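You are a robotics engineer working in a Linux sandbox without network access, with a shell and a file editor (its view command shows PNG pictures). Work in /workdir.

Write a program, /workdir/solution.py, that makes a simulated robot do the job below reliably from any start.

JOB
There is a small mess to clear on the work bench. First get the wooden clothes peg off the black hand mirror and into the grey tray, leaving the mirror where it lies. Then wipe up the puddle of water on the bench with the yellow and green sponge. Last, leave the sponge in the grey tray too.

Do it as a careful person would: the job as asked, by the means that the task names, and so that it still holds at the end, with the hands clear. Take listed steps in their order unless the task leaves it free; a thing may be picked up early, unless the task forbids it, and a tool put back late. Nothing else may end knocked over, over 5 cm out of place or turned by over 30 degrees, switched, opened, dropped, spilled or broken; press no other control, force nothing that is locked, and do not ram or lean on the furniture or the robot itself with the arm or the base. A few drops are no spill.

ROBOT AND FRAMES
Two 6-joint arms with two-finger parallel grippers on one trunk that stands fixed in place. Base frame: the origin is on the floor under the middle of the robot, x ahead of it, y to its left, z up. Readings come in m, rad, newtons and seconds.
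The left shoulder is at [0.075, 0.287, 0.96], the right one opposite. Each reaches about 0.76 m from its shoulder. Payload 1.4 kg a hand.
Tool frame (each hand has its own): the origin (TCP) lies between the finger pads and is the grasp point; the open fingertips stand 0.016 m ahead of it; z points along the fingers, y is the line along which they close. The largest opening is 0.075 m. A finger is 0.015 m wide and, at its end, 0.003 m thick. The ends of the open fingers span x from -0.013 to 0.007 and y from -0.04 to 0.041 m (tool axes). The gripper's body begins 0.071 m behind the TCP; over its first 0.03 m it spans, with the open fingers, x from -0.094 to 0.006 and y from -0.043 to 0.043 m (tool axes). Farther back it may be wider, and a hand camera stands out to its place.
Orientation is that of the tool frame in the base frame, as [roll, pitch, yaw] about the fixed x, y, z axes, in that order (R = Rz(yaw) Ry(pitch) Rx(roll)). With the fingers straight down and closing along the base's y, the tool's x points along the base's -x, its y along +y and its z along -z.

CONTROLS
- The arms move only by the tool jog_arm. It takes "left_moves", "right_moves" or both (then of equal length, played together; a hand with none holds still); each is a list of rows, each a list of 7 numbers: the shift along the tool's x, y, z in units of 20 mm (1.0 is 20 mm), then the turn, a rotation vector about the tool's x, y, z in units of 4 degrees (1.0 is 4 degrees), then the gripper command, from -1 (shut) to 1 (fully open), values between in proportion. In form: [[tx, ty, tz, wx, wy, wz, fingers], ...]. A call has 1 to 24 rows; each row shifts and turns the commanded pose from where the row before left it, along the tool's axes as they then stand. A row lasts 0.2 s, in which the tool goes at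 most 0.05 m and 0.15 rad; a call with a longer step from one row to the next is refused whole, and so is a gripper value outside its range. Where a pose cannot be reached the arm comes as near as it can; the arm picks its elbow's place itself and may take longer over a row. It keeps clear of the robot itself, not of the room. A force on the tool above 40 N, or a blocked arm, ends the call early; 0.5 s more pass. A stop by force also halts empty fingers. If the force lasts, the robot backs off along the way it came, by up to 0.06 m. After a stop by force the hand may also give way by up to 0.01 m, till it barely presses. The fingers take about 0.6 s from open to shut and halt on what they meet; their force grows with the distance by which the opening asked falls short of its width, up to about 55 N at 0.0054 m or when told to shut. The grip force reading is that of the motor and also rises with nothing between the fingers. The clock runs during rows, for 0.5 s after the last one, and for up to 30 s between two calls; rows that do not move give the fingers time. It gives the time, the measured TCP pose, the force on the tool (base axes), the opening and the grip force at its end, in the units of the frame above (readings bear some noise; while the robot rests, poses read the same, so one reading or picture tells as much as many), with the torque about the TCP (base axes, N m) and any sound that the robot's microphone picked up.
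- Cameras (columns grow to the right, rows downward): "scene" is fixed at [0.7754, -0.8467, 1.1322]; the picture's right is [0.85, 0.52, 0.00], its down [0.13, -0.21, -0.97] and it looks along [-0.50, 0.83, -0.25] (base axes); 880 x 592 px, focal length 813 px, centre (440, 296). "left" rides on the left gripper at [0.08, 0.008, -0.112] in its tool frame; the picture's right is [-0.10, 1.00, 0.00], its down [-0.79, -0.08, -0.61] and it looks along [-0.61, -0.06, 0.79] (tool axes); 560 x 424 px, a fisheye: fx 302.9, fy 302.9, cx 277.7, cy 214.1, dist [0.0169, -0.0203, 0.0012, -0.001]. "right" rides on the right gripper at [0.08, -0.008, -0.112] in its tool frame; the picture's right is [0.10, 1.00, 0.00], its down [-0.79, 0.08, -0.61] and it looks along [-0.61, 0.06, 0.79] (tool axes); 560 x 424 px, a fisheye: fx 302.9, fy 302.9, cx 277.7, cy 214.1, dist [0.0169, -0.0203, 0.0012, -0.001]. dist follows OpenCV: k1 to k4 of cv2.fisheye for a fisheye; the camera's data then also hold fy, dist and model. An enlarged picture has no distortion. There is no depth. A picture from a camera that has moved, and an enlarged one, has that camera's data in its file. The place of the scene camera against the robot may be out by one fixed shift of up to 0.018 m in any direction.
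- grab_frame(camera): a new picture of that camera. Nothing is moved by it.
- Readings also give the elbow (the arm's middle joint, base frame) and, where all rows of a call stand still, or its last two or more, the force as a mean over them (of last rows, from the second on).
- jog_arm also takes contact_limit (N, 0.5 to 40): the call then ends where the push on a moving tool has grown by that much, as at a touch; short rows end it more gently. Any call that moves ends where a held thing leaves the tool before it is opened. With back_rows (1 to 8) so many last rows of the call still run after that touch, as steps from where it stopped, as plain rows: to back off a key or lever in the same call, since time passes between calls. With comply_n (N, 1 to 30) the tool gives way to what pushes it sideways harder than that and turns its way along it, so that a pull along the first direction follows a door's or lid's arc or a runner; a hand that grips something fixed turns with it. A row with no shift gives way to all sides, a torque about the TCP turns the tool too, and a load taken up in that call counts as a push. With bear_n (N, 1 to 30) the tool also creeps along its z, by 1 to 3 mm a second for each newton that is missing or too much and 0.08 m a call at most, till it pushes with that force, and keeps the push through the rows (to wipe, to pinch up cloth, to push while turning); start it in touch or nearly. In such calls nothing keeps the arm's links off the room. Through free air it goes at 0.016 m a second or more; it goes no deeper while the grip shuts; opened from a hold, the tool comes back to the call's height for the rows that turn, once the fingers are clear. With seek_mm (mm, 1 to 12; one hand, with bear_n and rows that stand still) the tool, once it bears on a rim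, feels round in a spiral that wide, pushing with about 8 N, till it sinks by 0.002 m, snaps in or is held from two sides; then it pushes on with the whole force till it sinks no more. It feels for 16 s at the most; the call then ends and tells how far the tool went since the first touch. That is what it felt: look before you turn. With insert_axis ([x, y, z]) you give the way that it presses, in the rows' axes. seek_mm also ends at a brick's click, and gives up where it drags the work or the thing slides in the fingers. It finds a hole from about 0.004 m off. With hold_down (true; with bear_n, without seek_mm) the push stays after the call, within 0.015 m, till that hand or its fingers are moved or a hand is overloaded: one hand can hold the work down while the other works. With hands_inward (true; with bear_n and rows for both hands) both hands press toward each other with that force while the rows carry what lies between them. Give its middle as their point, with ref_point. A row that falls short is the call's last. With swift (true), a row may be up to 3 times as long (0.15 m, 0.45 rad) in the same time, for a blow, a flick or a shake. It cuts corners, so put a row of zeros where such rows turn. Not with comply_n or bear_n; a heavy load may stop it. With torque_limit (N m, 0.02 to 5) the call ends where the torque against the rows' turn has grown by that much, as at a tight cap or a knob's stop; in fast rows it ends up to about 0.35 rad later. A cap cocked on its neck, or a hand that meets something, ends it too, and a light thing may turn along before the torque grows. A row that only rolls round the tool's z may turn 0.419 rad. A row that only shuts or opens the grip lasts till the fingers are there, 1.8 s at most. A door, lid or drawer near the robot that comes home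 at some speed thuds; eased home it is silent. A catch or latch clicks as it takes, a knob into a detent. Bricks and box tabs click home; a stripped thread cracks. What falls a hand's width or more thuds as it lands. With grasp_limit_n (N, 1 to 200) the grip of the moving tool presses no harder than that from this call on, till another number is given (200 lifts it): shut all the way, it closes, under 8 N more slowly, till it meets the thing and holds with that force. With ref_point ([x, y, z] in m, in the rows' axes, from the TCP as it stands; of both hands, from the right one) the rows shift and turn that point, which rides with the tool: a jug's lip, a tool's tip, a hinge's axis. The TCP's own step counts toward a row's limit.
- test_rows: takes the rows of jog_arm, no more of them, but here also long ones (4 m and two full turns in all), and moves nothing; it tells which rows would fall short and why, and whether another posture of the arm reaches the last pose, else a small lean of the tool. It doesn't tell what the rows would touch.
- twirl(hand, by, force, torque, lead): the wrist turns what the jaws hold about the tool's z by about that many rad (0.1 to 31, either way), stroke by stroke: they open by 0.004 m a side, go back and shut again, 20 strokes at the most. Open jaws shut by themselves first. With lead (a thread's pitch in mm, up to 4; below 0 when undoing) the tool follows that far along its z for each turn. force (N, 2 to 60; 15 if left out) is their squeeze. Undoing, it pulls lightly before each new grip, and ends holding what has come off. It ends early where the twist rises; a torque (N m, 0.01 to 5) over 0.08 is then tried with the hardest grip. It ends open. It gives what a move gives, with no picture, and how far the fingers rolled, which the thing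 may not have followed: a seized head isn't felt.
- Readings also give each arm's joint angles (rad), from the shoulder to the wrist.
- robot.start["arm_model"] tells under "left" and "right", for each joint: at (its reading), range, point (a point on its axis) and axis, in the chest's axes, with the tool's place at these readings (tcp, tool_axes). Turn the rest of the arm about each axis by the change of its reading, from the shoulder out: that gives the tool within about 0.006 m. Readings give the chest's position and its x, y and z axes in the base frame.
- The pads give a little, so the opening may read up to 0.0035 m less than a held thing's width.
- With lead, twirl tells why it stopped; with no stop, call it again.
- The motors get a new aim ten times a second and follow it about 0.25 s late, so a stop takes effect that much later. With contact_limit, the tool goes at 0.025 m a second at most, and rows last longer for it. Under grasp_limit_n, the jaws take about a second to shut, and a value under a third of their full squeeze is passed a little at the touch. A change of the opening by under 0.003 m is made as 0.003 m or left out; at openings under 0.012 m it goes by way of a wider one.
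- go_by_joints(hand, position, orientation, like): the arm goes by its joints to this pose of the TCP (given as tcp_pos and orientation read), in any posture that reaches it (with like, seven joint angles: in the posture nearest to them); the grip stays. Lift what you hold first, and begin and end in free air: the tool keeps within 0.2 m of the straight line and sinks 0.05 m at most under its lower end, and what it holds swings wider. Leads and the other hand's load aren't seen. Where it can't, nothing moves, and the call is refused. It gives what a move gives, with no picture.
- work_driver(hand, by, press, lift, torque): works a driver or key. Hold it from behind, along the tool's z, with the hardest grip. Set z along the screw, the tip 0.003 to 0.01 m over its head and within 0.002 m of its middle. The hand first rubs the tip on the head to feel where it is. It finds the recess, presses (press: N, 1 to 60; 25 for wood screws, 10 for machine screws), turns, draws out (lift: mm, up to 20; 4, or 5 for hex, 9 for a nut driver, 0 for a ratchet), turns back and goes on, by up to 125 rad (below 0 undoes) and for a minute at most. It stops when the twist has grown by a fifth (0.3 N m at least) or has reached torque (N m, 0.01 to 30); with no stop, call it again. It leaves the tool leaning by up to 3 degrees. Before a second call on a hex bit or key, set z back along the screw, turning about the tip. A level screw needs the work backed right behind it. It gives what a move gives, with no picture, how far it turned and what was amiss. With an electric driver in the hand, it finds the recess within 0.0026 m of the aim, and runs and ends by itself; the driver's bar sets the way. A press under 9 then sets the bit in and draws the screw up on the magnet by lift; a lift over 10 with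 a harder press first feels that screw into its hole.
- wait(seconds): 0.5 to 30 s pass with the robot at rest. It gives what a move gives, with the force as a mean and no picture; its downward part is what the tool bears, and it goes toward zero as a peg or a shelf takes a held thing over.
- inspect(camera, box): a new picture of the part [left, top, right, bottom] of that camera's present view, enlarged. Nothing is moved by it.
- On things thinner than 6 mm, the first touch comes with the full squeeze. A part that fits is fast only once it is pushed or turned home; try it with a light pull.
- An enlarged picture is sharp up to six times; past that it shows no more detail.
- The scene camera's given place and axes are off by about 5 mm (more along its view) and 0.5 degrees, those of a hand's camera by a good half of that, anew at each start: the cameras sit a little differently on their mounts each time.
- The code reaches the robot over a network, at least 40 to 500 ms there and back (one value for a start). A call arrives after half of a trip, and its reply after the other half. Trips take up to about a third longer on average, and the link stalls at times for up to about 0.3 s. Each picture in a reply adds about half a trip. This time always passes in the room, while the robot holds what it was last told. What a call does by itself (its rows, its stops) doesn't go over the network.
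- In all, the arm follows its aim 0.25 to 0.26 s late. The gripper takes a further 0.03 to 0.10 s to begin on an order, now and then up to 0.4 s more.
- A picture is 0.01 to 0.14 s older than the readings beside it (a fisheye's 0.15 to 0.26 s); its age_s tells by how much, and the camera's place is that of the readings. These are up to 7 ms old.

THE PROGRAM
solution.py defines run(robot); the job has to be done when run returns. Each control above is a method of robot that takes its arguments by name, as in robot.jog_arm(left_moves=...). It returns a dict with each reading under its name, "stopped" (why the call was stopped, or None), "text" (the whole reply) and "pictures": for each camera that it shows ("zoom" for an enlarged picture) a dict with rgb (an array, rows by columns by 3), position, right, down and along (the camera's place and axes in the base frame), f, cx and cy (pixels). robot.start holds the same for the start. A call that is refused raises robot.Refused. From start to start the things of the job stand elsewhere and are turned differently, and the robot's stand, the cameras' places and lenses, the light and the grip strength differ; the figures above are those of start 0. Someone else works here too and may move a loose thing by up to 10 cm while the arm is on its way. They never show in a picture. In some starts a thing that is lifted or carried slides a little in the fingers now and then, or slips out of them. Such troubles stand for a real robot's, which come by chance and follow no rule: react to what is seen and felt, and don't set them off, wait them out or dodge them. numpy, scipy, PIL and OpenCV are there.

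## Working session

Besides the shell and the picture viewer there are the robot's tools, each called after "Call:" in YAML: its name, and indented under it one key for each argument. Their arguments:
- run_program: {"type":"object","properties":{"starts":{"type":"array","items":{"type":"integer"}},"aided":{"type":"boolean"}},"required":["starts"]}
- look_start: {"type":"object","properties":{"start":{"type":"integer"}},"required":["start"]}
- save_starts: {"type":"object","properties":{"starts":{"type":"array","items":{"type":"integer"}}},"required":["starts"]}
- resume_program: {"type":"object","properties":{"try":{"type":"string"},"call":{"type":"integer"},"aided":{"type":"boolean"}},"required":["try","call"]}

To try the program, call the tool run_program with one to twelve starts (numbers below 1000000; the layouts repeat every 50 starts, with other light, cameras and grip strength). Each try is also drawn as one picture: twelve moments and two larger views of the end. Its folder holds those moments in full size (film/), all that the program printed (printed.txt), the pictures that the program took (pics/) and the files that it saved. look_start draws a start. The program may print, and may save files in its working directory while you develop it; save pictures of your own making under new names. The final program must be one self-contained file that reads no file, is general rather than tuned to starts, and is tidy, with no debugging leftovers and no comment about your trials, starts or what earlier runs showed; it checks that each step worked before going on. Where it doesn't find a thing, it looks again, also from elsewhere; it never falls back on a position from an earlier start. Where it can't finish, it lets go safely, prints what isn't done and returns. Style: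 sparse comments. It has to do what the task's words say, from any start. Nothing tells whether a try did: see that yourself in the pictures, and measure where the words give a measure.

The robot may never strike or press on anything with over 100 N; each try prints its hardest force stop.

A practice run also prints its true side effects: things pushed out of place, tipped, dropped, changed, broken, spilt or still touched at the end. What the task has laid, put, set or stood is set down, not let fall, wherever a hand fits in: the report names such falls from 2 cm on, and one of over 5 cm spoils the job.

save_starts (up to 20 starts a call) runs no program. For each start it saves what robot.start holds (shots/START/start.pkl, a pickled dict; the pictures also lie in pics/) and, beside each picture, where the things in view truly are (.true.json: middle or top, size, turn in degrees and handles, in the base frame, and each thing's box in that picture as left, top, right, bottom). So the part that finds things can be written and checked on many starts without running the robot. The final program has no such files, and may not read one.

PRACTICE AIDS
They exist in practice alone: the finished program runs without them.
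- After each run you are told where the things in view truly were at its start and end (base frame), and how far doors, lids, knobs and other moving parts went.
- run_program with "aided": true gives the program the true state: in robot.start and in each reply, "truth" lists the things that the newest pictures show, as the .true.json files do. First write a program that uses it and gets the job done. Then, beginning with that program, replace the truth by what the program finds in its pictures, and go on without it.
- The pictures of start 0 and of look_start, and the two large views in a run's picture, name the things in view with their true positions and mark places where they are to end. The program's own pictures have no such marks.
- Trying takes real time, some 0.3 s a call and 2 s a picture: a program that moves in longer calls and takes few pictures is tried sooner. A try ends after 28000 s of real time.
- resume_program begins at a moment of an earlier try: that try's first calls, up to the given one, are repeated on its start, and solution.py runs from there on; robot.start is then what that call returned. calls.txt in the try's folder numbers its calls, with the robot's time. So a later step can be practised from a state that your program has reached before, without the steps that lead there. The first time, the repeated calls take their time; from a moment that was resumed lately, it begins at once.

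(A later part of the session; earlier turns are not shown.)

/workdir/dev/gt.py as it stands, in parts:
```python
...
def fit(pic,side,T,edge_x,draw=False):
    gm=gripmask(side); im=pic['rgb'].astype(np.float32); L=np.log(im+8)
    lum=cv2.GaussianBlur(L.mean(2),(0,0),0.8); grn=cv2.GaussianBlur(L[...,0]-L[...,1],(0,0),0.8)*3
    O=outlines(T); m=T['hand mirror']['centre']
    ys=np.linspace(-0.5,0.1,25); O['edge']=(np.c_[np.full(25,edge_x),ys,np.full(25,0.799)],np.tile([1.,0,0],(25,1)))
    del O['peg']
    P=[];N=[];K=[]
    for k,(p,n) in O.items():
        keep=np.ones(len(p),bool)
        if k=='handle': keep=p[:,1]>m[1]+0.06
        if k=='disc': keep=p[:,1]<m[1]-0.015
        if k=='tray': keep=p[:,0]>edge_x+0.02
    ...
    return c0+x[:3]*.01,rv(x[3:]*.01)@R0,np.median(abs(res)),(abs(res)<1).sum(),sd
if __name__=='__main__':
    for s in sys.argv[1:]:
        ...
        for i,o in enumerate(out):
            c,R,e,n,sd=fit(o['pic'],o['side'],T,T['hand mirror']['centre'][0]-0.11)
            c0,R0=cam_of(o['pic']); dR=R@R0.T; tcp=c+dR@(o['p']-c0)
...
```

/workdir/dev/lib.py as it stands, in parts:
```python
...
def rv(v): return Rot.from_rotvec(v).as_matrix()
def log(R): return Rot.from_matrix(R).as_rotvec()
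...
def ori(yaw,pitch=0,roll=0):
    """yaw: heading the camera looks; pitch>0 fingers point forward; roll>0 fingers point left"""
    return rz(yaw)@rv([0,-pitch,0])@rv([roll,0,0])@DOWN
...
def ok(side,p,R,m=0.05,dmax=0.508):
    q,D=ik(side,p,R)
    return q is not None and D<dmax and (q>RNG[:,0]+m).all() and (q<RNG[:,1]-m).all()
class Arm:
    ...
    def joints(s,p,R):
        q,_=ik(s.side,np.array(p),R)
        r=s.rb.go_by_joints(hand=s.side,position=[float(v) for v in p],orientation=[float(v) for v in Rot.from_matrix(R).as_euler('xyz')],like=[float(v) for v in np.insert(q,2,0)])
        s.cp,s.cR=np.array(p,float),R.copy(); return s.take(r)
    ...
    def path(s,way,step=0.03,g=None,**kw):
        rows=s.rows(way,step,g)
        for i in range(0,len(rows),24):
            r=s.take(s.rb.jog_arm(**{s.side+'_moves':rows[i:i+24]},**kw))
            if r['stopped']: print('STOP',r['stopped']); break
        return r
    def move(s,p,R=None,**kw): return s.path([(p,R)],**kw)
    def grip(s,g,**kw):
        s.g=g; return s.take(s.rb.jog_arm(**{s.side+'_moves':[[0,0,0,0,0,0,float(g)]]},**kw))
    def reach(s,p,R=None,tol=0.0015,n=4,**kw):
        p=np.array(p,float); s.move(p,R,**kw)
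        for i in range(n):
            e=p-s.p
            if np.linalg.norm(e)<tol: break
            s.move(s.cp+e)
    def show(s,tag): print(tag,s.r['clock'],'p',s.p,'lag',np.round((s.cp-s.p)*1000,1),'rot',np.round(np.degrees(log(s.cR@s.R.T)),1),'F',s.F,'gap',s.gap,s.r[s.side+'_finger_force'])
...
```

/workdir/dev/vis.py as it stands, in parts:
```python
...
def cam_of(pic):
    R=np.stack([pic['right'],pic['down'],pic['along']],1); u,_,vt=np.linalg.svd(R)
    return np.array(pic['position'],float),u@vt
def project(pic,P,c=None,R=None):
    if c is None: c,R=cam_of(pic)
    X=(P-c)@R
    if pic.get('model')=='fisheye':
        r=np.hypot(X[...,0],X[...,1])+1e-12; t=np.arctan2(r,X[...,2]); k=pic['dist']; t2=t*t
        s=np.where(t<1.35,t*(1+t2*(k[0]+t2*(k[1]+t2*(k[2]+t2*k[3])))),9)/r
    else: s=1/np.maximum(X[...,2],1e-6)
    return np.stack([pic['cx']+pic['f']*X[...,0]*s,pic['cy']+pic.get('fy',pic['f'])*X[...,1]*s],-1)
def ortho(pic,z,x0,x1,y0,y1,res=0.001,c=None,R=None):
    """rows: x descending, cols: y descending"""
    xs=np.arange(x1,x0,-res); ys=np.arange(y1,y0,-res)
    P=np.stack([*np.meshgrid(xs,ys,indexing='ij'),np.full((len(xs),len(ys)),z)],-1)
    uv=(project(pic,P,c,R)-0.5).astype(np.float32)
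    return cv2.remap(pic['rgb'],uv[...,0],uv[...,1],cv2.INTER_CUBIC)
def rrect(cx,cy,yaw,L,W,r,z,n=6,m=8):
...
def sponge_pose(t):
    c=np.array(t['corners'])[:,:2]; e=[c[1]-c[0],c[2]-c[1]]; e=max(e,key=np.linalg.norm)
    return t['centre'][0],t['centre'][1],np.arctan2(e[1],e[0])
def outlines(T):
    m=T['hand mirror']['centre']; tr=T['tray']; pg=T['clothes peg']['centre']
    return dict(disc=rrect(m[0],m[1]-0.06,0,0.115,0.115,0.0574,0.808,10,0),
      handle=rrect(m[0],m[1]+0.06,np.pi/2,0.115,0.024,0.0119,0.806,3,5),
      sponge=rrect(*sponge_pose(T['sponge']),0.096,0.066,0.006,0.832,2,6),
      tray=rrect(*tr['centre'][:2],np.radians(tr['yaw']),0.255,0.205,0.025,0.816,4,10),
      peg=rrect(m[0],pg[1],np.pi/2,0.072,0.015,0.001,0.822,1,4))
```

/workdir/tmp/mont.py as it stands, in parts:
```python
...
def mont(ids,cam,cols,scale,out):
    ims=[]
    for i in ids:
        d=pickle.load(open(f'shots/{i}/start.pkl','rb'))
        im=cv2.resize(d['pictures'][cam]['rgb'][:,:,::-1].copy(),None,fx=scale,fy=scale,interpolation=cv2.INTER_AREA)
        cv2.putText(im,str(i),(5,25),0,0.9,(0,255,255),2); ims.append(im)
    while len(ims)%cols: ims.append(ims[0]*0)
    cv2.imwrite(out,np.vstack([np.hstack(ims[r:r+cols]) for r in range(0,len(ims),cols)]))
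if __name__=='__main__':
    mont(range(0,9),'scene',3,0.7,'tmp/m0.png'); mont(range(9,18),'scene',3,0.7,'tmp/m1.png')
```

```bash
cd /workdir; sed -i "s/\['centre'\]\[0\]-0.11)/['centre'][0]-0.12)/" dev/gt.py; python3 dev/gt.py 2 5 20 | sed 's/  */ /g'
```

```text
2 0 r q [0.6 0.7 1. 1.3 1.7 0.6] dTCP [-2. -2. 1.] dRw [-1.3 0.2 3. ] dRt [ 0.8 0.3 -3.2] e0.34 86 1.5
2 1 r q [0.6 0.7 1. 1.3 1.6 0.1] dTCP [-1. -8. 0.] dRw [-0.7 -0.6 2.7] dRt [ 0.4 -0.2 -2.8] e0.42 58 1.8
2 2 r q [0.6 0.7 1. 1.3 1.7 0.9] dTCP [-1. -6. 5.] dRw [0.2 1.4 3.3] dRt [-0.3 1.4 -3.3] e0.25 80 1.2
2 3 r q [0.6 0.8 1.1 1.3 1.6 0.6] dTCP [ 4. -4. 10.] dRw [-0.1 3.2 3.1] dRt [ 0.1 3.2 -3.1] e0.53 53 1.7
2 4 r q [0.6 0.7 1.2 0.9 1.8 0.5] dTCP [ -2. -10. 3.] dRw [0. 2.7 5.5] dRt [-2.3 2.7 -5. ] e0.25 71 1.1
2 5 r q [0.6 0.4 1.7 0.4 1.7 0.2] dTCP [ 2. -15. 1.] dRw [0.1 1.3 3.8] dRt [-2.6 1.2 -2.9] e0.46 56 1.2
2 6 r q [0.5 0.5 1.4 0.9 1.4 0.5] dTCP [-1. -5. -0.] dRw [-1.3 -0.4 3. ] dRt [ 0.8 0.4 -3.2] e0.54 73 1.4
2 7 r q [ 0.5 1. 0.8 1.3 1.6 -1.1] dTCP [1. 0. 3.] dRw [-1.4 -0.2 2.6] dRt [ 0.2 1.4 -2.6] e0.24 48 1.0
2 8 r q [ 0.4 0.9 1. 1.2 1.4 -1.1] dTCP [ 2. -1. 0.] dRw [-1.5 -0.7 2.7] dRt [ 0.3 1.6 -2.8] e0.21 47 0.9
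2 9 r q [ 0.7 0.9 0.8 1.1 1.7 -1.1] dTCP [ 1. -8. 4.] dRw [-0.2 0.3 2.7] dRt [-0.4 -0.8 -2.6] e0.49 43 1.5
2 10 r q [ 0.7 1.1 0.4 1.4 1.7 -0.6] dTCP [-1. -5. 1.] dRw [-2.1 0.4 3.2] dRt [-0.4 1.1 -3.7] e0.32 51 1.4
2 11 l q [0.6 0.7 0.9 1.3 1.7 0.6] dTCP [-7. -6. 0.] dRw [-2.1 -1.8 -1.4] dRt [ 2.3 -1.8 1. ] e0.68 80 2.4
2 12 l q [0.6 0.7 0.9 1.3 1.6 0.1] dTCP [-6. -3. -2.] dRw [-2.2 -2.4 -1.2] dRt [ 0.9 -3.1 1. ] e0.47 61 2.1
2 13 l q [0.6 0.7 0.9 1.4 1.7 0.9] dTCP [-6. -9. 2.] dRw [-1.9 -0.9 -1.3] dRt [ 2.3 -0.2 0.9] e0.43 64 2.3
2 14 l q [0.6 0.8 1. 1.3 1.6 0.6] dTCP [-4. -6. 5.] dRw [-1.6 0.2 -0.8] dRt [1.6 0.2 0.8] e0.30 58 2.3
2 15 l q [0.6 0.7 1.1 0.9 1.8 0.6] dTCP [-9. -6. 4.] dRw [-0.8 -0.6 -1. ] dRt [ 1.2 -0.6 0.6] e0.34 64 1.6
2 16 l q [0.6 0.4 1.7 0.4 1.7 0.2] dTCP [-6. -2. 5.] dRw [-0.3 -1.5 -1.8] dRt [ 0.8 -1.6 1.6] e0.33 61 1.1
2 17 l q [0.5 0.6 1.3 1. 1.4 0.5] dTCP [-7. -4. 4.] dRw [-1.4 -2.3 -1.5] dRt [ 1.7 -1.9 1.8] e0.50 69 1.4
2 18 l q [ 0.5 0.7 1.2 1.1 1.5 -1. ] dTCP [-2. -4. 5.] dRw [-0.9 -2.2 -1.7] dRt [-1.9 -1.3 1.9] e0.30 69 1.8
2 19 l q [ 0.6 0.6 1.4 0.7 1.5 -1.1] dTCP [-0. -1. 6.] dRw [-0.5 -2.2 -1.8] dRt [-1.7 -0.9 2.2] e0.25 72 1.3
2 20 l q [ 0.6 0.6 1.4 0.7 1.4 -0.4] dTCP [-5. 0. 4.] dRw [-0.1 -3.3 -1.5] dRt [-1.7 -1.7 2.7] e0.26 63 1.2
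2 21 l q [ 0.5 0.7 1.3 1.1 1.6 -0. ] dTCP [-5. -2. -6.] dRw [-3.3 -3.6 -1.5] dRt [ 1. -4.7 1.5] e0.06 38 5.3
5 0 r q [0.5 0.6 1.2 1.2 1.6 0.5] dTCP [-4. 1. -2.] dRw [-0.3 1.2 -0.2] dRt [0.3 1.2 0.2] e0.39 88 1.8
5 1 r q [ 0.5 0.6 1.2 1.2 1.6 -0. ] dTCP [-1. -8. 2.] dRw [ 1.1 2.5 -0.1] dRt [-2.1 1.7 0.5] e0.26 64 2.3
5 2 r q [0.5 0.6 1.2 1.3 1.7 0.8] dTCP [-2. -3. 2.] dRw [1.1 2.1 0.1] dRt [-0.3 2.3 -0. ] e0.25 73 1.2
5 3 r q [0.5 0.7 1.3 1.2 1.6 0.5] dTCP [ 2. -3. 7.] dRw [ 0.7 4.3 -0.1] dRt [-0.6 4.3 0.1] e0.50 55 1.9
5 4 r q [0.5 0.6 1.3 0.8 1.8 0.4] dTCP [-3. -9. -2.] dRw [2.1 2.8 2.7] dRt [-3. 2.8 -1.6] e0.43 62 1.2
5 5 r q [0.5 0.3 1.8 0.4 1.7 0.1] dTCP [ 0. -12. -4.] dRw [2.1 2.5 1.4] dRt [-3.1 1.6 0.5] e0.46 58 1.3
5 6 r q [0.4 0.5 1.5 0.9 1.4 0.4] dTCP [-3. -1. -2.] dRw [-0.2 1.2 -0. ] dRt [0.2 1.2 0.3] e0.47 65 1.4
5 7 r q [0.6 0.7 1.1 1.3 1.9 0.6] dTCP [-0. -6. 1.] dRw [ 1.3 2.1 -0.3] dRt [-1.2 2.2 -0.1] e0.25 75 1.1
5 8 r q [ 0.4 0.9 0.8 1.5 1.6 -1. ] dTCP [-6. -2. -2.] dRw [-0.7 0.3 -0.6] dRt [-0.1 0.8 0.6] e0.30 54 2.4
5 9 r q [ 0.4 0.9 1. 1.2 1.6 -1.2] dTCP [-4. -6. -3.] dRw [-0.5 0.7 -1.1] dRt [-0.7 0.4 1.1] e0.25 51 1.0
5 10 r q [ 0.3 0.8 1.1 1.1 1.4 -1.2] dTCP [-4. -4. -4.] dRw [-0.7 0.4 -0.7] dRt [-0.3 0.7 0.8] e0.28 40 0.9
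5 11 r q [ 0.6 0.7 1.1 1. 1.7 -1.1] dTCP [ -5. -13. -4.] dRw [1.6 0.8 0. ] dRt [-0.5 -1.6 0.5] e0.55 43 1.6
5 12 r q [0.5 0.6 1.4 0.6 1.6 1.6] dTCP [ 2. -5. -1.] dRw [ 0.6 1.9 -0.3] dRt [1.4 1.2 0.9] e0.34 48 1.7
5 13 l q [0.7 0.9 0.8 1.1 1.8 0.6] dTCP [-4. -5. 7.] dRw [0.2 0.3 2.4] dRt [-1.2 0.3 -2.1] e0.27 64 1.4
5 14 l q [0.7 0.6 1.5 0.5 1.8 0.3] dTCP [-2. -2. 7.] dRw [0.3 0.4 1.1] dRt [-0.8 0.4 -0.9] e0.42 63 1.3
5 15 l q [0.6 0.7 1.2 1. 1.5 0.6] dTCP [-1. -7. 9.] dRw [1.3 0.2 1.7] dRt [-1.6 -0.2 -1.5] e0.31 83 1.7
5 16 l q [ 0.6 0.8 1. 1.1 1.5 -1. ] dTCP [-4. -4. 6.] dRw [1.2 0.2 1.3] dRt [-0.1 1.4 -1.1] e0.35 54 2.6
5 17 l q [ 0.7 0.8 1.1 0.8 1.5 -1. ] dTCP [-5. 1. 5.] dRw [ 1. -0.3 1.4] dRt [-0.5 1.4 -0.9] e0.29 67 1.7
5 18 l q [ 0.7 0.8 1.2 0.7 1.4 -0.3] dTCP [-4. -1. 4.] dRw [1. 0. 1.7] dRt [-1.2 0.9 -1.2] e0.32 56 1.3
5 19 l q [0.6 0.8 1.1 1.2 1.6 0.1] dTCP [-0. -5. 6.] dRw [0.8 1. 1.6] dRt [-0.2 1.3 -1.6] e0.11 39 2.4
20 0 r q [0.5 0.6 1.2 1.2 1.6 0.5] dTCP [ 1. -12. 1.] dRw [-0.3 4.1 -1.2] dRt [0.5 4.1 1.2] e0.36 78 1.6
20 1 r q [ 0.5 0.6 1.2 1.2 1.6 -0. ] dTCP [ 3. -14. 1.] dRw [-0.6 4.5 -1.6] dRt [-1.4 4.2 1.8] e0.27 74 1.9
20 2 r q [0.5 0.6 1.2 1.3 1.7 0.8] dTCP [ 1. -12. 1.] dRw [-0.5 4.3 -1.3] dRt [2.1 3.9 1. ] e0.30 65 2.8
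20 3 r q [0.5 0.6 1.3 1.2 1.6 0.5] dTCP [ 5. -8. 8.] dRw [-1.4 6.3 -1.5] dRt [1.5 6.3 1.4] e0.45 49 1.8
20 4 r q [0.5 0.6 1.3 0.8 1.8 0.4] dTCP [ -1. -13. -6.] dRw [ 0.5 4. -0.6] dRt [-0.2 4. 0.8] e0.35 48 1.3
20 5 r q [0.5 0.3 1.8 0.4 1.7 0.1] dTCP [ 6. -18. -9.] dRw [1. 5.3 0.1] dRt [-2.3 4.7 1.4] e0.69 61 0.9
20 6 r q [0.4 0.4 1.5 0.9 1.4 0.4] dTCP [ 1. -13. -2.] dRw [ 0.2 4.8 -0.8] dRt [-0.1 4.5 2. ] e0.33 66 1.3
20 7 r q [0.6 0.7 1.1 1.3 1.9 0.6] dTCP [ 3. -14. 2.] dRw [-0.4 3.1 -1.5] dRt [0.7 3.4 0.5] e0.23 55 2.0
20 8 r q [ 0.4 0.9 0.8 1.4 1.6 -1. ] dTCP [ 1. -3. -3.] dRw [-2.2 3.6 -1.2] dRt [-3.2 2.8 1.2] e0.20 54 2.1
20 9 r q [ 0.4 0.9 1. 1.2 1.6 -1.2] dTCP [ 2. -5. -4.] dRw [-2. 4.6 -1.7] dRt [-4.6 2. 1.7] e0.17 46 1.6
20 10 r q [ 0.3 0.8 1.2 1.1 1.4 -1.2] dTCP [ 1. -5. -5.] dRw [-2.3 5.2 -1.4] dRt [-4.9 2.3 2.2] e0.22 38 1.1
20 11 r q [ 0.6 0.7 1.1 1. 1.7 -1.1] dTCP [-1. -8. -7.] dRw [-4. 1.8 -1.9] dRt [-2.5 4. 0.6] e0.26 41 2.4
20 12 r q [0.5 0.6 1.4 0.6 1.6 1.6] dTCP [ 1. -13. -11.] dRw [ 0.6 3.7 -2. ] dRt [2.9 1.1 2.9] e0.40 38 3.9
20 13 l q [0.7 0.9 0.8 1.1 1.8 0.6] dTCP [-2. 6. 1.] dRw [ 1.7 2.6 -2.4] dRt [-0.5 2.6 2.9] e0.24 72 1.2
20 14 l q [0.7 0.6 1.5 0.5 1.8 0.3] dTCP [-2. 9. -1.] dRw [ 2.4 2.1 -2.3] dRt [0. 2.7 2.8] e0.28 60 1.3
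20 15 l q [0.6 0.7 1.2 1. 1.5 0.6] dTCP [-4. 5. 2.] dRw [ 0.9 1.3 -2.3] dRt [-0.5 1.9 2. ] e0.46 80 1.4
20 16 l q [ 0.6 0.8 1. 1.1 1.5 -1. ] dTCP [4. 1. 2.] dRw [ 1.5 2.6 -2.4] dRt [2.9 1.2 2.2] e0.39 67 2.1
20 17 l q [ 0.6 0.8 1.1 0.8 1.5 -1. ] dTCP [ 5. 8. -0.] dRw [ 2. 1.6 -2.5] dRt [2.5 1. 2.4] e0.31 66 1.7
20 18 l q [ 0.7 0.8 1.1 0.7 1.4 -0.3] dTCP [ 2. 10. -2.] dRw [ 1.9 1.2 -2.3] dRt [1.3 2.3 2. ] e0.36 60 1.0
20 19 l q [0.6 0.8 1.1 1.2 1.6 0.1] dTCP [3. 9. 9.] dRw [-1.7 5.8 -2.2] dRt [4.4 4.1 2.2] e0.04 38 5.2
```

```bash
cd /workdir; cat > dev/shots.py <<'E'
import json,pickle,numpy as np
def load(i):
    d=pickle.load(open(f'/workdir/shots/{i}/start.pkl','rb')); T={}
    for c in ['scene','left','right']:
        for t in json.load(open(f'/workdir/shots/{i}/pics/000_{c}.true.json'))['things']: T[t['name']]=t
    return d,T
E
cat > tmp/t.py <<'E'
import sys; sys.path.insert(0,'dev')
from gt import *; from shots import load
ims=[]
for i in range(30):
    d,T=load(i); pic=d['pictures']['scene']; m=T['hand mirror']['centre']
    c0,R0=cam_of(pic)
    tj={t['name']:t for t in json.load(open(f'shots/{i}/pics/000_scene.true.json'))['things']} if False else None
    import json
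    B={t['name']:t.get('box') for t in json.load(open(f'shots/{i}/pics/000_scene.true.json'))['things']}
    O=outlines(T); sp=O['sponge'][0]; pts={'sponge':np.vstack([sp,sp-[0,0,.032]]),'tray':np.vstack([O['tray'][0],rrect(*T['tray']['centre'][:2],np.radians(T['tray']['yaw']),.24,.19,.025,.8)[0]]),'hand mirror':np.vstack([O['disc'][0]+[0,0,.003],O['disc'][0]-[0,0,.006],O['handle'][0]+[0,0,.005]])}
    def f(x):
        r=[x[:3]*1,x[3:]*2]
        for k,P in pts.items():
            if B.get(k):
                u=project(pic,P,c0+x[:3]*.01,rv(x[3:]*.01)@R0); r.append(np.r_[u.min(0),u.max(0)]-B[k])
        return np.concatenate(r)
    x=least_squares(f,np.zeros(6),loss='soft_l1').x
    x0,x1,y0,y1=m[0]-.16,m[0]+.22,m[1]-.15,m[1]+.60; res=0.002
    im=ortho(pic,.8,x0,x1,y0,y1,res,c0+x[:3]*.01,rv(x[3:]*.01)@R0)[:,:,::-1].copy()
    px=lambda p:(int((y1-p[1])/res),int((x1-p[0])/res))
    for k in ['sponge','tray']: cv2.polylines(im,[np.array([px(p) for p in O[k][0]])],True,(255,0,255),1)
    cv2.circle(im,px(T['labelled spray bottle']['centre']),12,(0,0,255),1)
    for b,col in [(0.3,(0,255,255)),(-0.3,(255,255,0))]: cv2.circle(im,px((0.06,b)),int(.56/res),col,1)
    cv2.putText(im,str(i),(5,20),0,0.6,(0,255,255),2); ims.append(im[:190,:375])
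cv2.imwrite('tmp/m0.png',np.vstack([np.hstack(ims[r:r+5]) for r in range(0,30,5)]))
E
python3 tmp/t.py
```

```text
(no output)
```

View /workdir/tmp/m0.png

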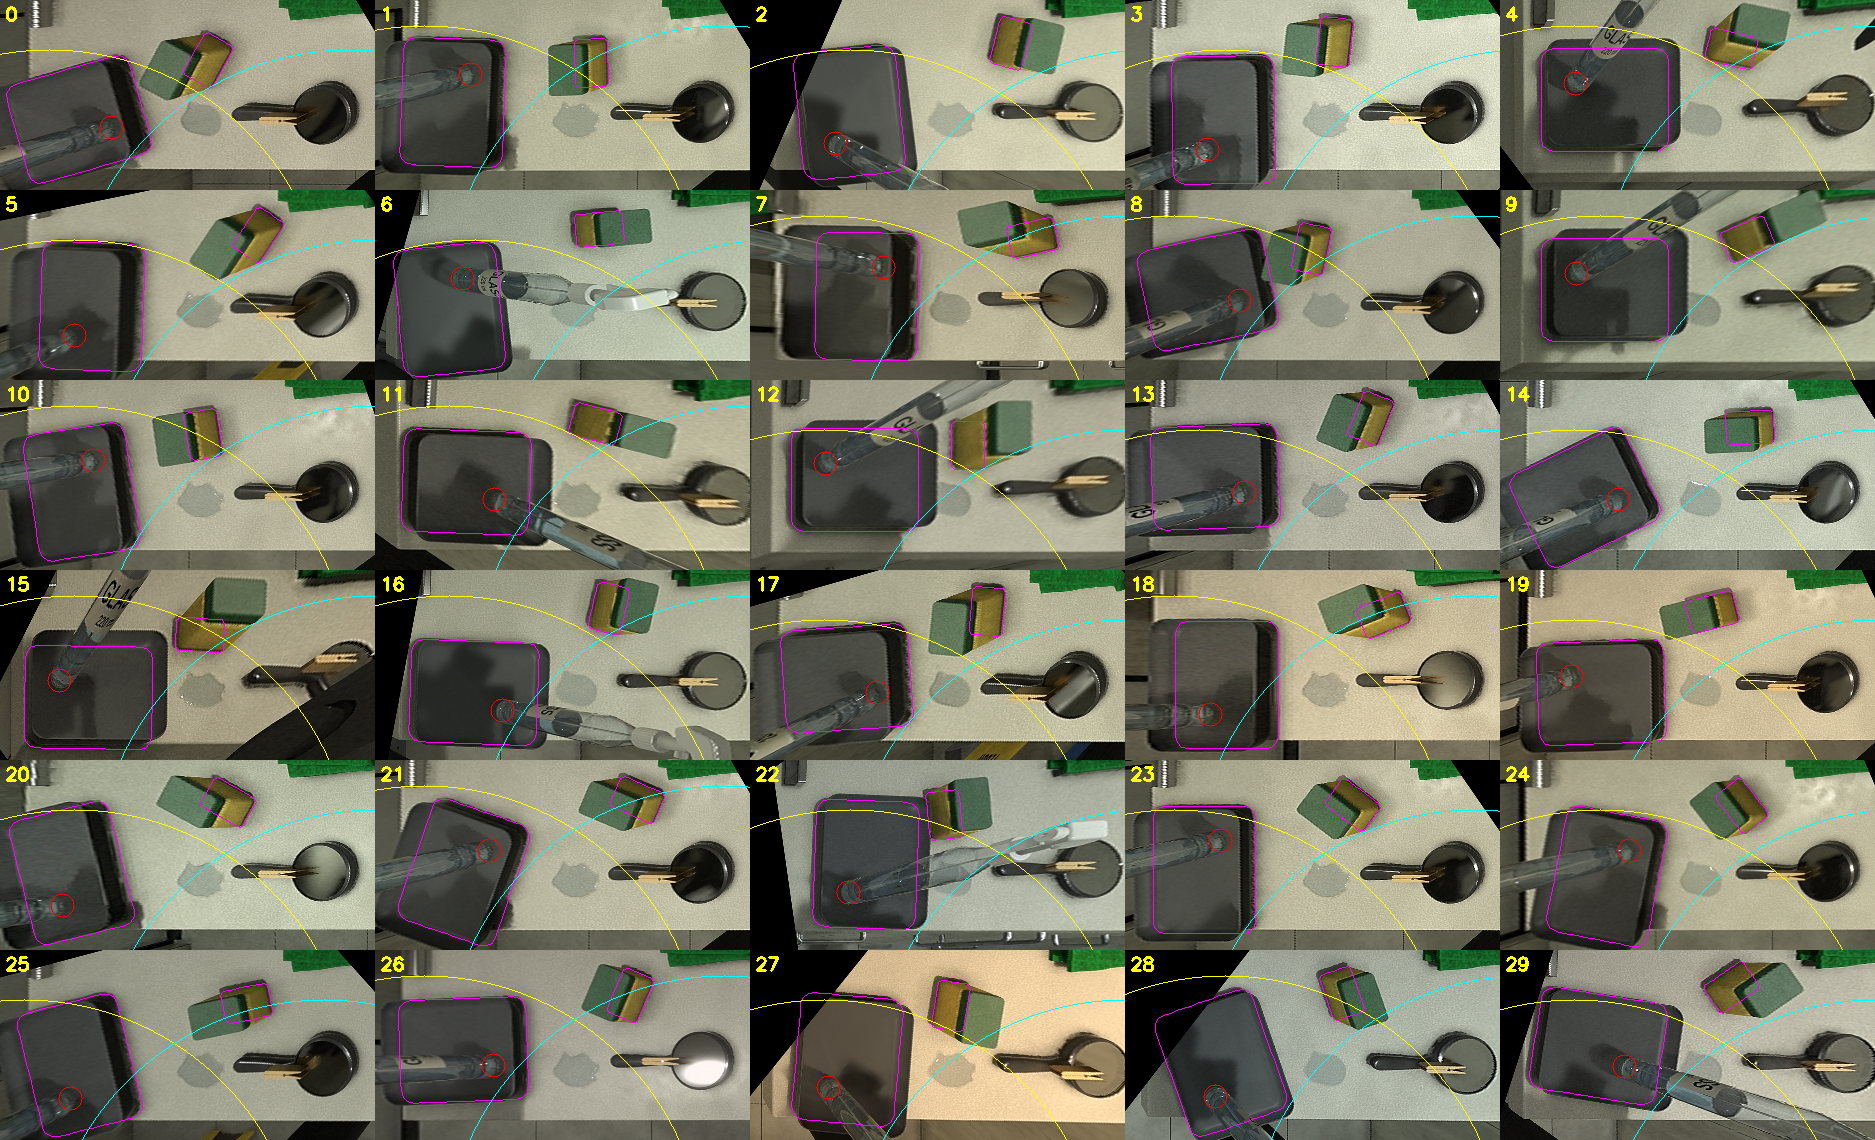

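```bash
cd /workdir; cat > dev/aid.py <<'E'
from gt import *
D=np.radians
class AArm(Arm):
    dp=np.zeros(3); dR=np.eye(3)
    def fix(s,T,tag=''):
        r=s.rb.grab_frame(camera=s.side); pic=r['pictures'][s.side]
        for t in r['truth']: T[t['name']]=t
        c,R,e,n,sd=fit(pic,s.side,T,T['hand mirror']['centre'][0]-0.12); c0,R0=cam_of(pic)
        s.dR=R@R0.T; s.dp=c+s.dR@(s.p-c0)-s.p
        print('fix',tag,'dp',np.round(s.dp*1000,1),'dR',np.round(np.degrees(log(s.dR)),1),round(e,2),n)
    def tgo(s,p,R,**k): s.reach(np.array(p)-s.dp,s.dR.T@R,**k)
    @property
    def tp(s): return s.p+s.dp
def shot(robot,T,box=None):
    pic=robot.start['pictures']['scene']; m=np.array(T['hand mirror']['centre'])+[0.03,0.22,0.02]
    u=project(pic,m); r=robot.inspect(camera='scene',box=[int(max(0,u[0]-150)),int(max(0,u[1]-110)),int(min(880,u[0]+150)),int(min(592,u[1]+90))])
    for t in r['truth']: T[t['name']]=t
    print('   sponge',T['sponge']['centre'],np.round(np.degrees(sponge_pose(T['sponge'])[2])),T['sponge']['top_z'])
E
cat > solution.py <<'E'
import sys; sys.path.insert(0,'/workdir/dev')
from aid import *
def run(robot):
    sys.stdout=open('log.txt','w',buffering=1)
    T={t['name']:t for t in robot.start['truth']}
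    mx,my,_=T['hand mirror']['centre']; a=AArm(robot,'left')
    x,y,yaw=sponge_pose(T['sponge']); yaw=(yaw+np.pi/2)%np.pi-np.pi/2
    u=np.array([np.cos(yaw),np.sin(yaw),0]); g=np.array([x,y,0.826])-0.008*u
    for pt in range(0,50,2):
        R=ori(yaw,D(pt))
        if ok('left',g+[0,0,0.05],R,dmax=0.50): break
    print('pitch',pt,np.degrees(yaw))
    a.joints([0.33,0.05,1.0],ori(0,D(25)))
    a.move(g+[-0.03,0,0.09],R); a.fix(T)
    a.tgo(g+[0,0,0.04],R); a.fix(T); a.tgo(g+[0,0,0.035],R); a.show('hover')
    a.tgo(g,R); a.show('down'); robot.grab_frame(camera='left'); shot(robot,T)
    for gg in [0.55,0.4,0.25]:
        a.grip(gg); a.show('grip')
    robot.grab_frame(camera='left'); shot(robot,T)
    a.tgo(g+[0,0,0.03],R); a.show('lift'); robot.grab_frame(camera='left');shot(robot,T)
    pd=np.array([mx-0.02,my+0.2,0.826])-0.008*np.array([1,0,0]); R=ori(0,D(pt))
    a.tgo(pd+[0.08,0,0.03],R); robot.grab_frame(camera='left')
    for k in range(6):
        a.move(a.cp+[0,0,-0.01]); a.show('lower')
    shot(robot,T)
    z=a.cp[2]+0.01
    a.move([pd[0]-0.03-a.dp[0],a.cp[1],z],step=0.01); a.show('stroke'); shot(robot,T)
    a.move([pd[0]+0.08-a.dp[0],a.cp[1],z+0.06]); a.show('off'); shot(robot,T); robot.grab_frame(camera='left')
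    a.move([a.cp[0],a.cp[1]+0.02,z]); a.move([pd[0]-0.03-a.dp[0],a.cp[1],z],step=0.01); a.show('stroke');
    a.move([a.cp[0],a.cp[1]-0.04,z],step=0.01);a.move([pd[0]+0.08-a.dp[0],a.cp[1],z],step=0.01); a.show('stroke');
    a.move(a.cp+[0,0,0.06]); a.show('off'); shot(robot,T); robot.grab_frame(camera='left')
E
cat > dev/sheet.py <<'E'
import sys,glob,cv2,numpy as np,os
def sheet(files,cols,w,out='/workdir/tmp/m0.png'):
    ims=[]
    for f in files:
        im=cv2.imread(f); h=int(w*0.72); s=min(w/im.shape[1],h/im.shape[0]); im=cv2.resize(im,None,fx=s,fy=s,interpolation=cv2.INTER_AREA)[:h,:w]
        im=np.pad(im,((0,h-im.shape[0]),(0,w-im.shape[1]),(0,0))); cv2.putText(im,os.path.basename(f)[:-4],(4,16),0,0.55,(0,255,255),2); ims.append(im)
    while len(ims)%cols: ims.append(ims[0]*0)
    cv2.imwrite(out,np.vstack([np.hstack(ims[r:r+cols]) for r in range(0,len(ims),cols)]))
if __name__=='__main__':
    fs=[f for f in sorted(glob.glob(sys.argv[1]+'/pics/*.png')) if not os.path.basename(f).startswith('000')]
    cols=int(sys.argv[2]); w=int(sys.argv[3])
    if len(sys.argv)>4:
        lo,hi=int(sys.argv[4]),int(sys.argv[5]); fs=[f for f in fs if lo<=int(os.path.basename(f).split('_')[0])<=hi]
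    sheet(fs,cols,w)
E
```

```text
(no output)
```

Call:
run_program:
  starts: [1]
  aided: true

```text
start 1: the program ran to its end; ended at 73 s after 54 calls; force stops 0; side effects: sponge is still touched; picture: runs/005_start1/film.png
truly, at the start (base frame, m): clothes peg middle [0.446, -0.2, 0.817], turned -90.0 degrees; tray middle [0.465, 0.244, 0.808], turned 178.0 degrees; sponge middle [0.544, -0.033, 0.816]; hand mirror middle [0.45, -0.2, 0.806], turned -90.0 degrees; labelled spray trigger middle [0.525, 0.184, 0.978], turned to -0.0 degrees (shut 0.0, open 22.0); labelled spray head middle [0.523, 0.203, 0.91], turned 95.0 degrees; labelled spray bottle middle [0.522, 0.209, 0.886], turned 95.0 degrees; beige jaw middle [0.454, -0.196, 0.817], turned to -0.0 degrees (shut 0.0, open 16.0); top left drawer middle [0.54, 0.135, 0.667], slid to 0.0 (shut 0.0, open 0.4)
truly, at the end (base frame, m): clothes peg middle [0.446, -0.2, 0.817], turned -90.0 degrees; tray middle [0.465, 0.244, 0.808], turned 178.0 degrees; sponge middle [0.507, -0.021, 0.85]; hand mirror middle [0.45, -0.2, 0.806], turned -90.0 degrees; beige jaw middle [0.454, -0.196, 0.817], turned to -0.0 degrees (shut 0.0, open 16.0); labelled spray bottle middle [0.522, 0.209, 0.886], turned 95.0 degrees; labelled spray trigger middle [0.525, 0.184, 0.978], turned to -0.0 degrees (shut 0.0, open 22.0); top left drawer middle [0.54, 0.135, 0.667], slid to 0.0 (shut 0.0, open 0.4); labelled spray head middle [0.523, 0.203, 0.91], turned 95.0 degrees; cleaning cloth middle [0.709, -0.288, 0.809], its own corners [[0.65, -0.19, 0.802], [0.649, -0.205, 0.807], [0.634, -0.204, 0.81], [0.659, -0.193, 0.816]], 29% lying open; squeegee middle [0.74, 0.24, 0.812], turned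 -2.0 degrees; middle left drawer middle [0.538, 0.135, 0.468], slid to 0.0 (shut 0.0, open 0.4)
truly, parts that move: labelled spray trigger turns from 0 (shut) to 22 (open) degrees: -0 at the start, -0 to -0 on the way, -0 at the end; beige jaw turns from 0 (shut) to 16 (open) degrees: -0 at the start, -0 to -0 on the way, -0 at the end; top left drawer slides from 0 (shut) to 400 (open) mm: 0 at the start, 0 to 0 on the way, 0 at the end; middle left drawer slides from 0 (shut) to 400 (open) mm: 0 at the start, 0 to 0 on the way, 0 at the end; left cupboard door turns from 0 (shut) to 95 (open) degrees: 0 at the start, 0 to 0 on the way, 0 at the end
```

```bash
cd /workdir; sed 's/  */ /g' runs/005_start1/log.txt; python3 dev/sheet.py runs/005_start1 4 460
```

```text
pitch 36 1.9091524329963774
fix dp [-0.2 11. -0.4] dR [2.4 4.9 0.9] 0.44 43
fix dp [ 0.1 12.5 -5.3] dR [ 1.6 5.4 -0.4] 0.29 29
hover 18.6 p [ 0.5354 -0.0463 0.8644] lag [-0.5 0.1 -3.2] rot [0.2 0.2 0.2] F [ 1.8 -1. 0.2] gap 0.0749 0.0
down 25.1 p [ 0.5369 -0.0464 0.8319] lag [-1.7 2.4 -4.8] rot [0.4 0.5 0.1] F [ 1.4 -2.6 0.3] gap 0.0749 0.1
 sponge [0.544, -0.033, 0.816] -178.0 0.832
grip 28.3 p [ 0.5372 -0.0463 0.8305] lag [-2. 2.3 -3.4] rot [0.5 0.6 0.1] F [ 2. -1.4 1.6] gap 0.0586 2.7
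grip 29.6 p [ 0.5379 -0.0455 0.8305] lag [-2.7 1.5 -3.4] rot [0.5 0.6 0. ] F [ 1.5 -1.4 0.4] gap 0.0523 5.6
grip 31.1 p [ 0.5384 -0.0464 0.8315] lag [-3.2 2.4 -4.4] rot [ 0.5 0.8 -0.1] F [-2. 0.8 0.8] gap 0.0466 7.1
 sponge [0.545, -0.034, 0.816] -179.0 0.832
lift 38.2 p [ 0.5351 -0.0458 0.8601] lag [-1.4 -0.1 4.7] rot [-0.4 -0.3 0.2] F [ 6.2 -4.9 0.8] gap 0.0466 6.3
 sponge [0.543, -0.032, 0.843] -178.0 0.86
lower 44.6 p [ 0.5028 -0.0122 0.8565] lag [-1.6 2.8 -3.1] rot [ 0.5 0.8 -0.2] F [ 3.1 -3.3 1. ] gap 0.0466 6.3
lower 45.9 p [ 0.504 -0.013 0.8528] lag [-2.8 3.6 -9.4] rot [ 1. 1.4 -0.3] F [-1. 1.3 1.7] gap 0.0466 6.1
lower 47.1 p [ 0.5045 -0.0133 0.8447] lag [ -3.3 3.9 -11.3] rot [ 1.1 1.6 -0.2] F [-0.4 -0.4 2.1] gap 0.0466 5.6
lower 48.3 p [ 0.5054 -0.014 0.8339] lag [ -4.2 4.6 -10.5] rot [ 1. 1.6 -0.3] F [-0.5 -0.9 1.5] gap 0.0466 6.2
lower 49.5 p [ 0.507 -0.0158 0.8311] lag [ -5.8 6.4 -17.7] rot [ 1.5 2.2 -0.3] F [ 1.3 -1.6 2.8] gap 0.0466 6.0
lower 50.9 p [ 0.5088 -0.0165 0.8283] lag [ -7.6 7.1 -24.9] rot [ 1.8 2.8 -0.2] F [-2.4 -0.1 6.7] gap 0.0466 7.0
 sponge [0.515, -0.005, 0.816] 180.0 0.832
stroke 55.0 p [ 0.4113 -0.0184 0.8291] lag [-19.4 9. -15.7] rot [ 2.7 4.4 -1.1] F [ 6.5 -5.5 -0.1] gap 0.0466 6.9
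 sponge [0.423, -0.001, 0.816] -178.0 0.834
off 57.8 p [ 0.5031 -0.0112 0.8807] lag [-1.2 1.8 -7.3] rot [ 0.9 1.4 -0.2] F [-6. 5.4 -0.2] gap 0.0466 6.5
 sponge [0.51, 0.0, 0.865] -179.0 0.882
stroke 64.2 p [0.4126 0.0022 0.8286] lag [-20.7 8.4 -15.2] rot [ 2.6 4.4 -1.2] F [ 6.3 -2.4 1.2] gap 0.0466 6.6
stroke 69.4 p [ 0.5054 -0.038 0.8296] lag [ -3.5 8.6 -16.2] rot [1.7 2.2 0.1] F [-5.6 4.5 2.4] gap 0.0466 6.1
off 71.1 p [ 0.5008 -0.0329 0.867 ] lag [1.1 3.5 6.4] rot [-0. 0.2 0.1] F [ 4.1 -4.6 -2.5] gap 0.0466 6.7
 sponge [0.507, -0.021, 0.849] 180.0 0.866
```

View /workdir/tmp/m0.png

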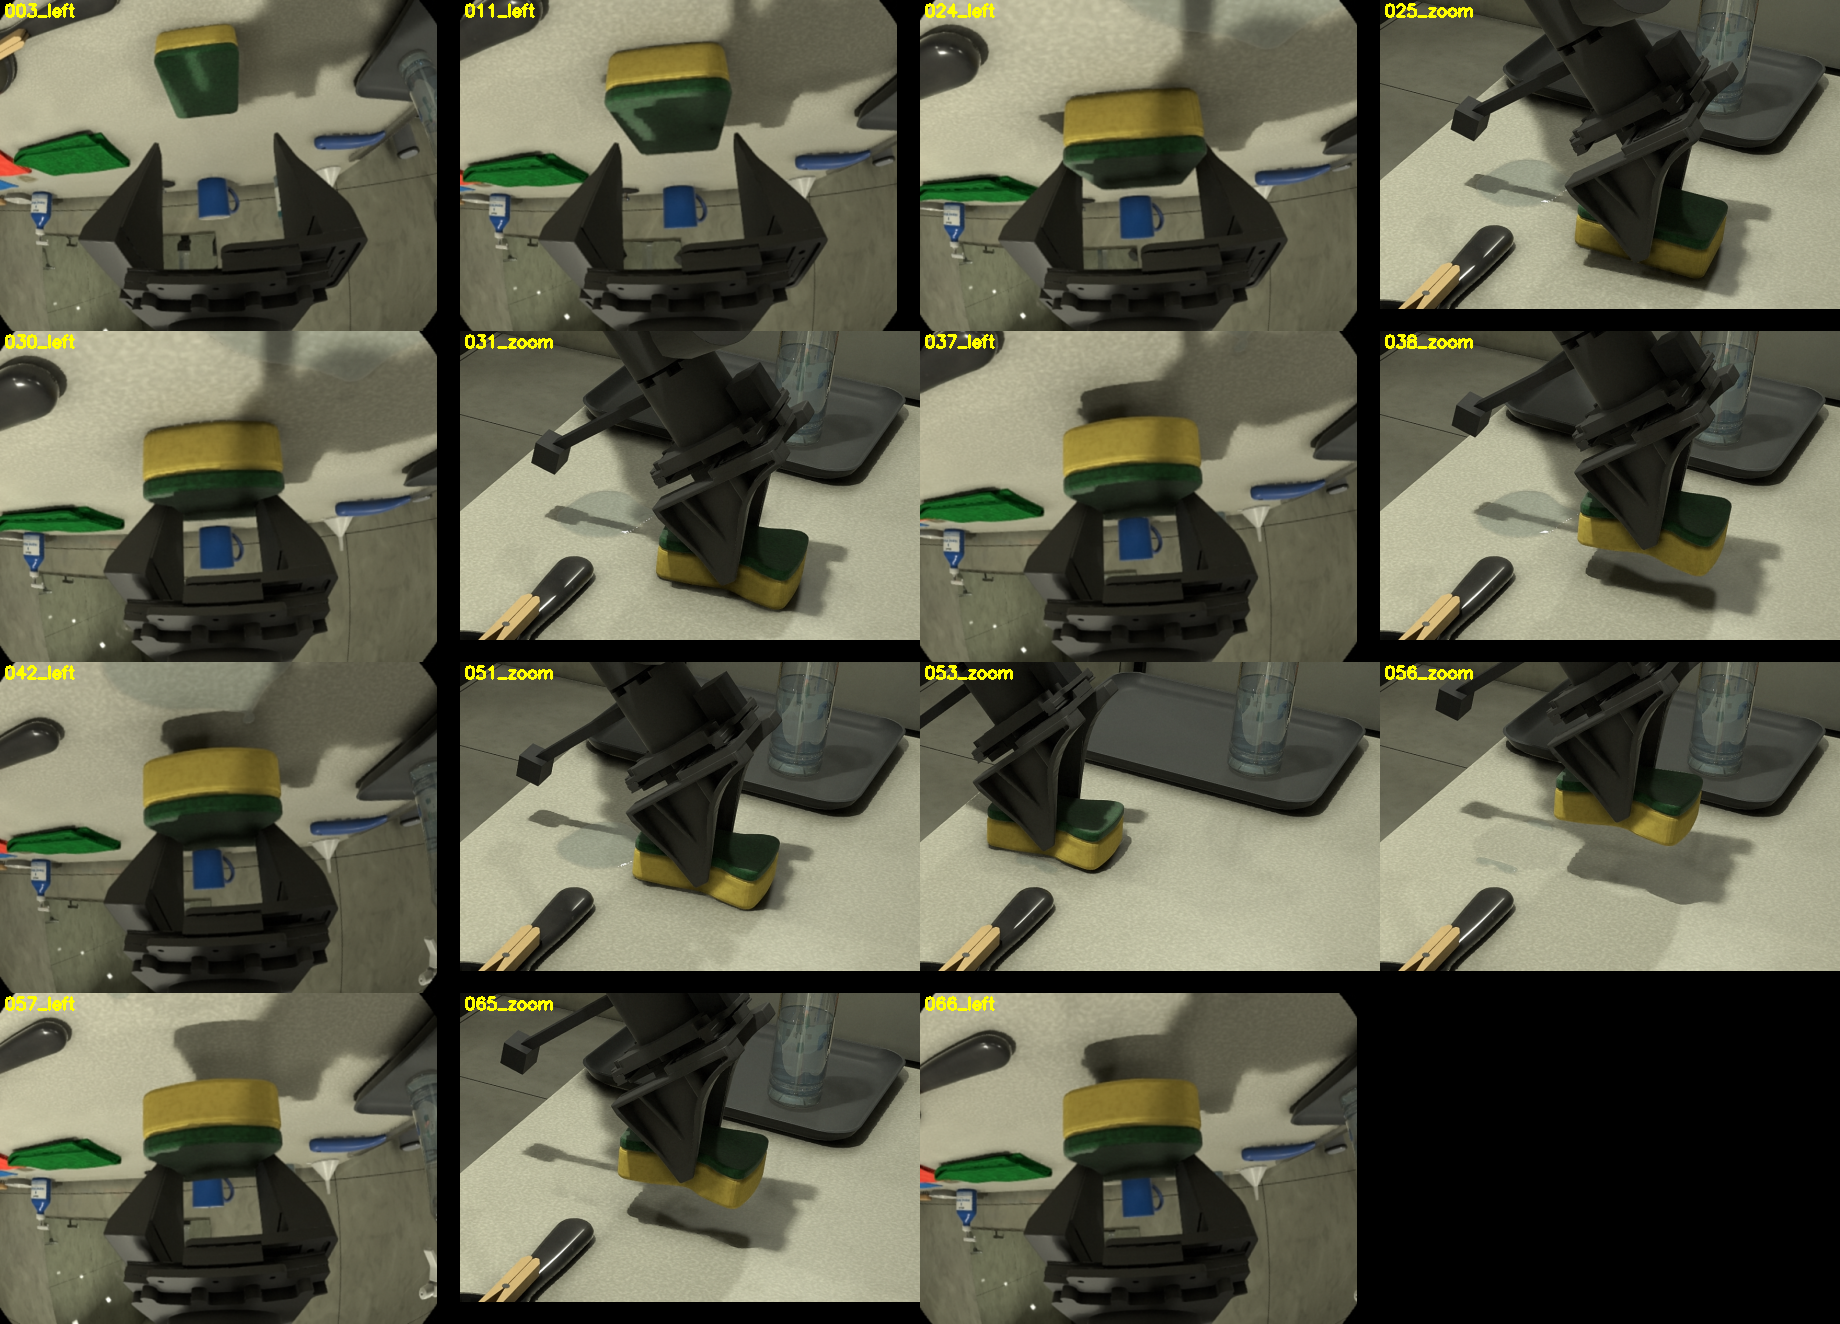

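```bash
cd /workdir; python3 -c "
import cv2,numpy as np
p='runs/005_start1/pics/'
rows=[]
for f in ['038','056','065']:
    im=cv2.imread(p+f+'_zoom.png')[220:460,120:560].astype(np.float32)
    L=np.log(cv2.GaussianBlur(im,(0,0),1.5)+1); ref=np.median(L.reshape(-1,3),0); L-=ref
    a=np.clip(150+L*350,0,255); ch=cv2.GaussianBlur(L[...,0]-L[...,2],(0,0),1.5); b=np.clip(100+ch*1500,0,255)
    rows.append(np.hstack([im,a,np.dstack([b]*3)]))
cv2.imwrite('tmp/m0.png',cv2.resize(np.vstack(rows),None,fx=1.2,fy=1.2))"
```

```text
[ WARN:0@0.104] global loadsave.cpp:1063 imwrite_ Unsupported depth image for selected encoder is fallbacked to CV_8U.
```

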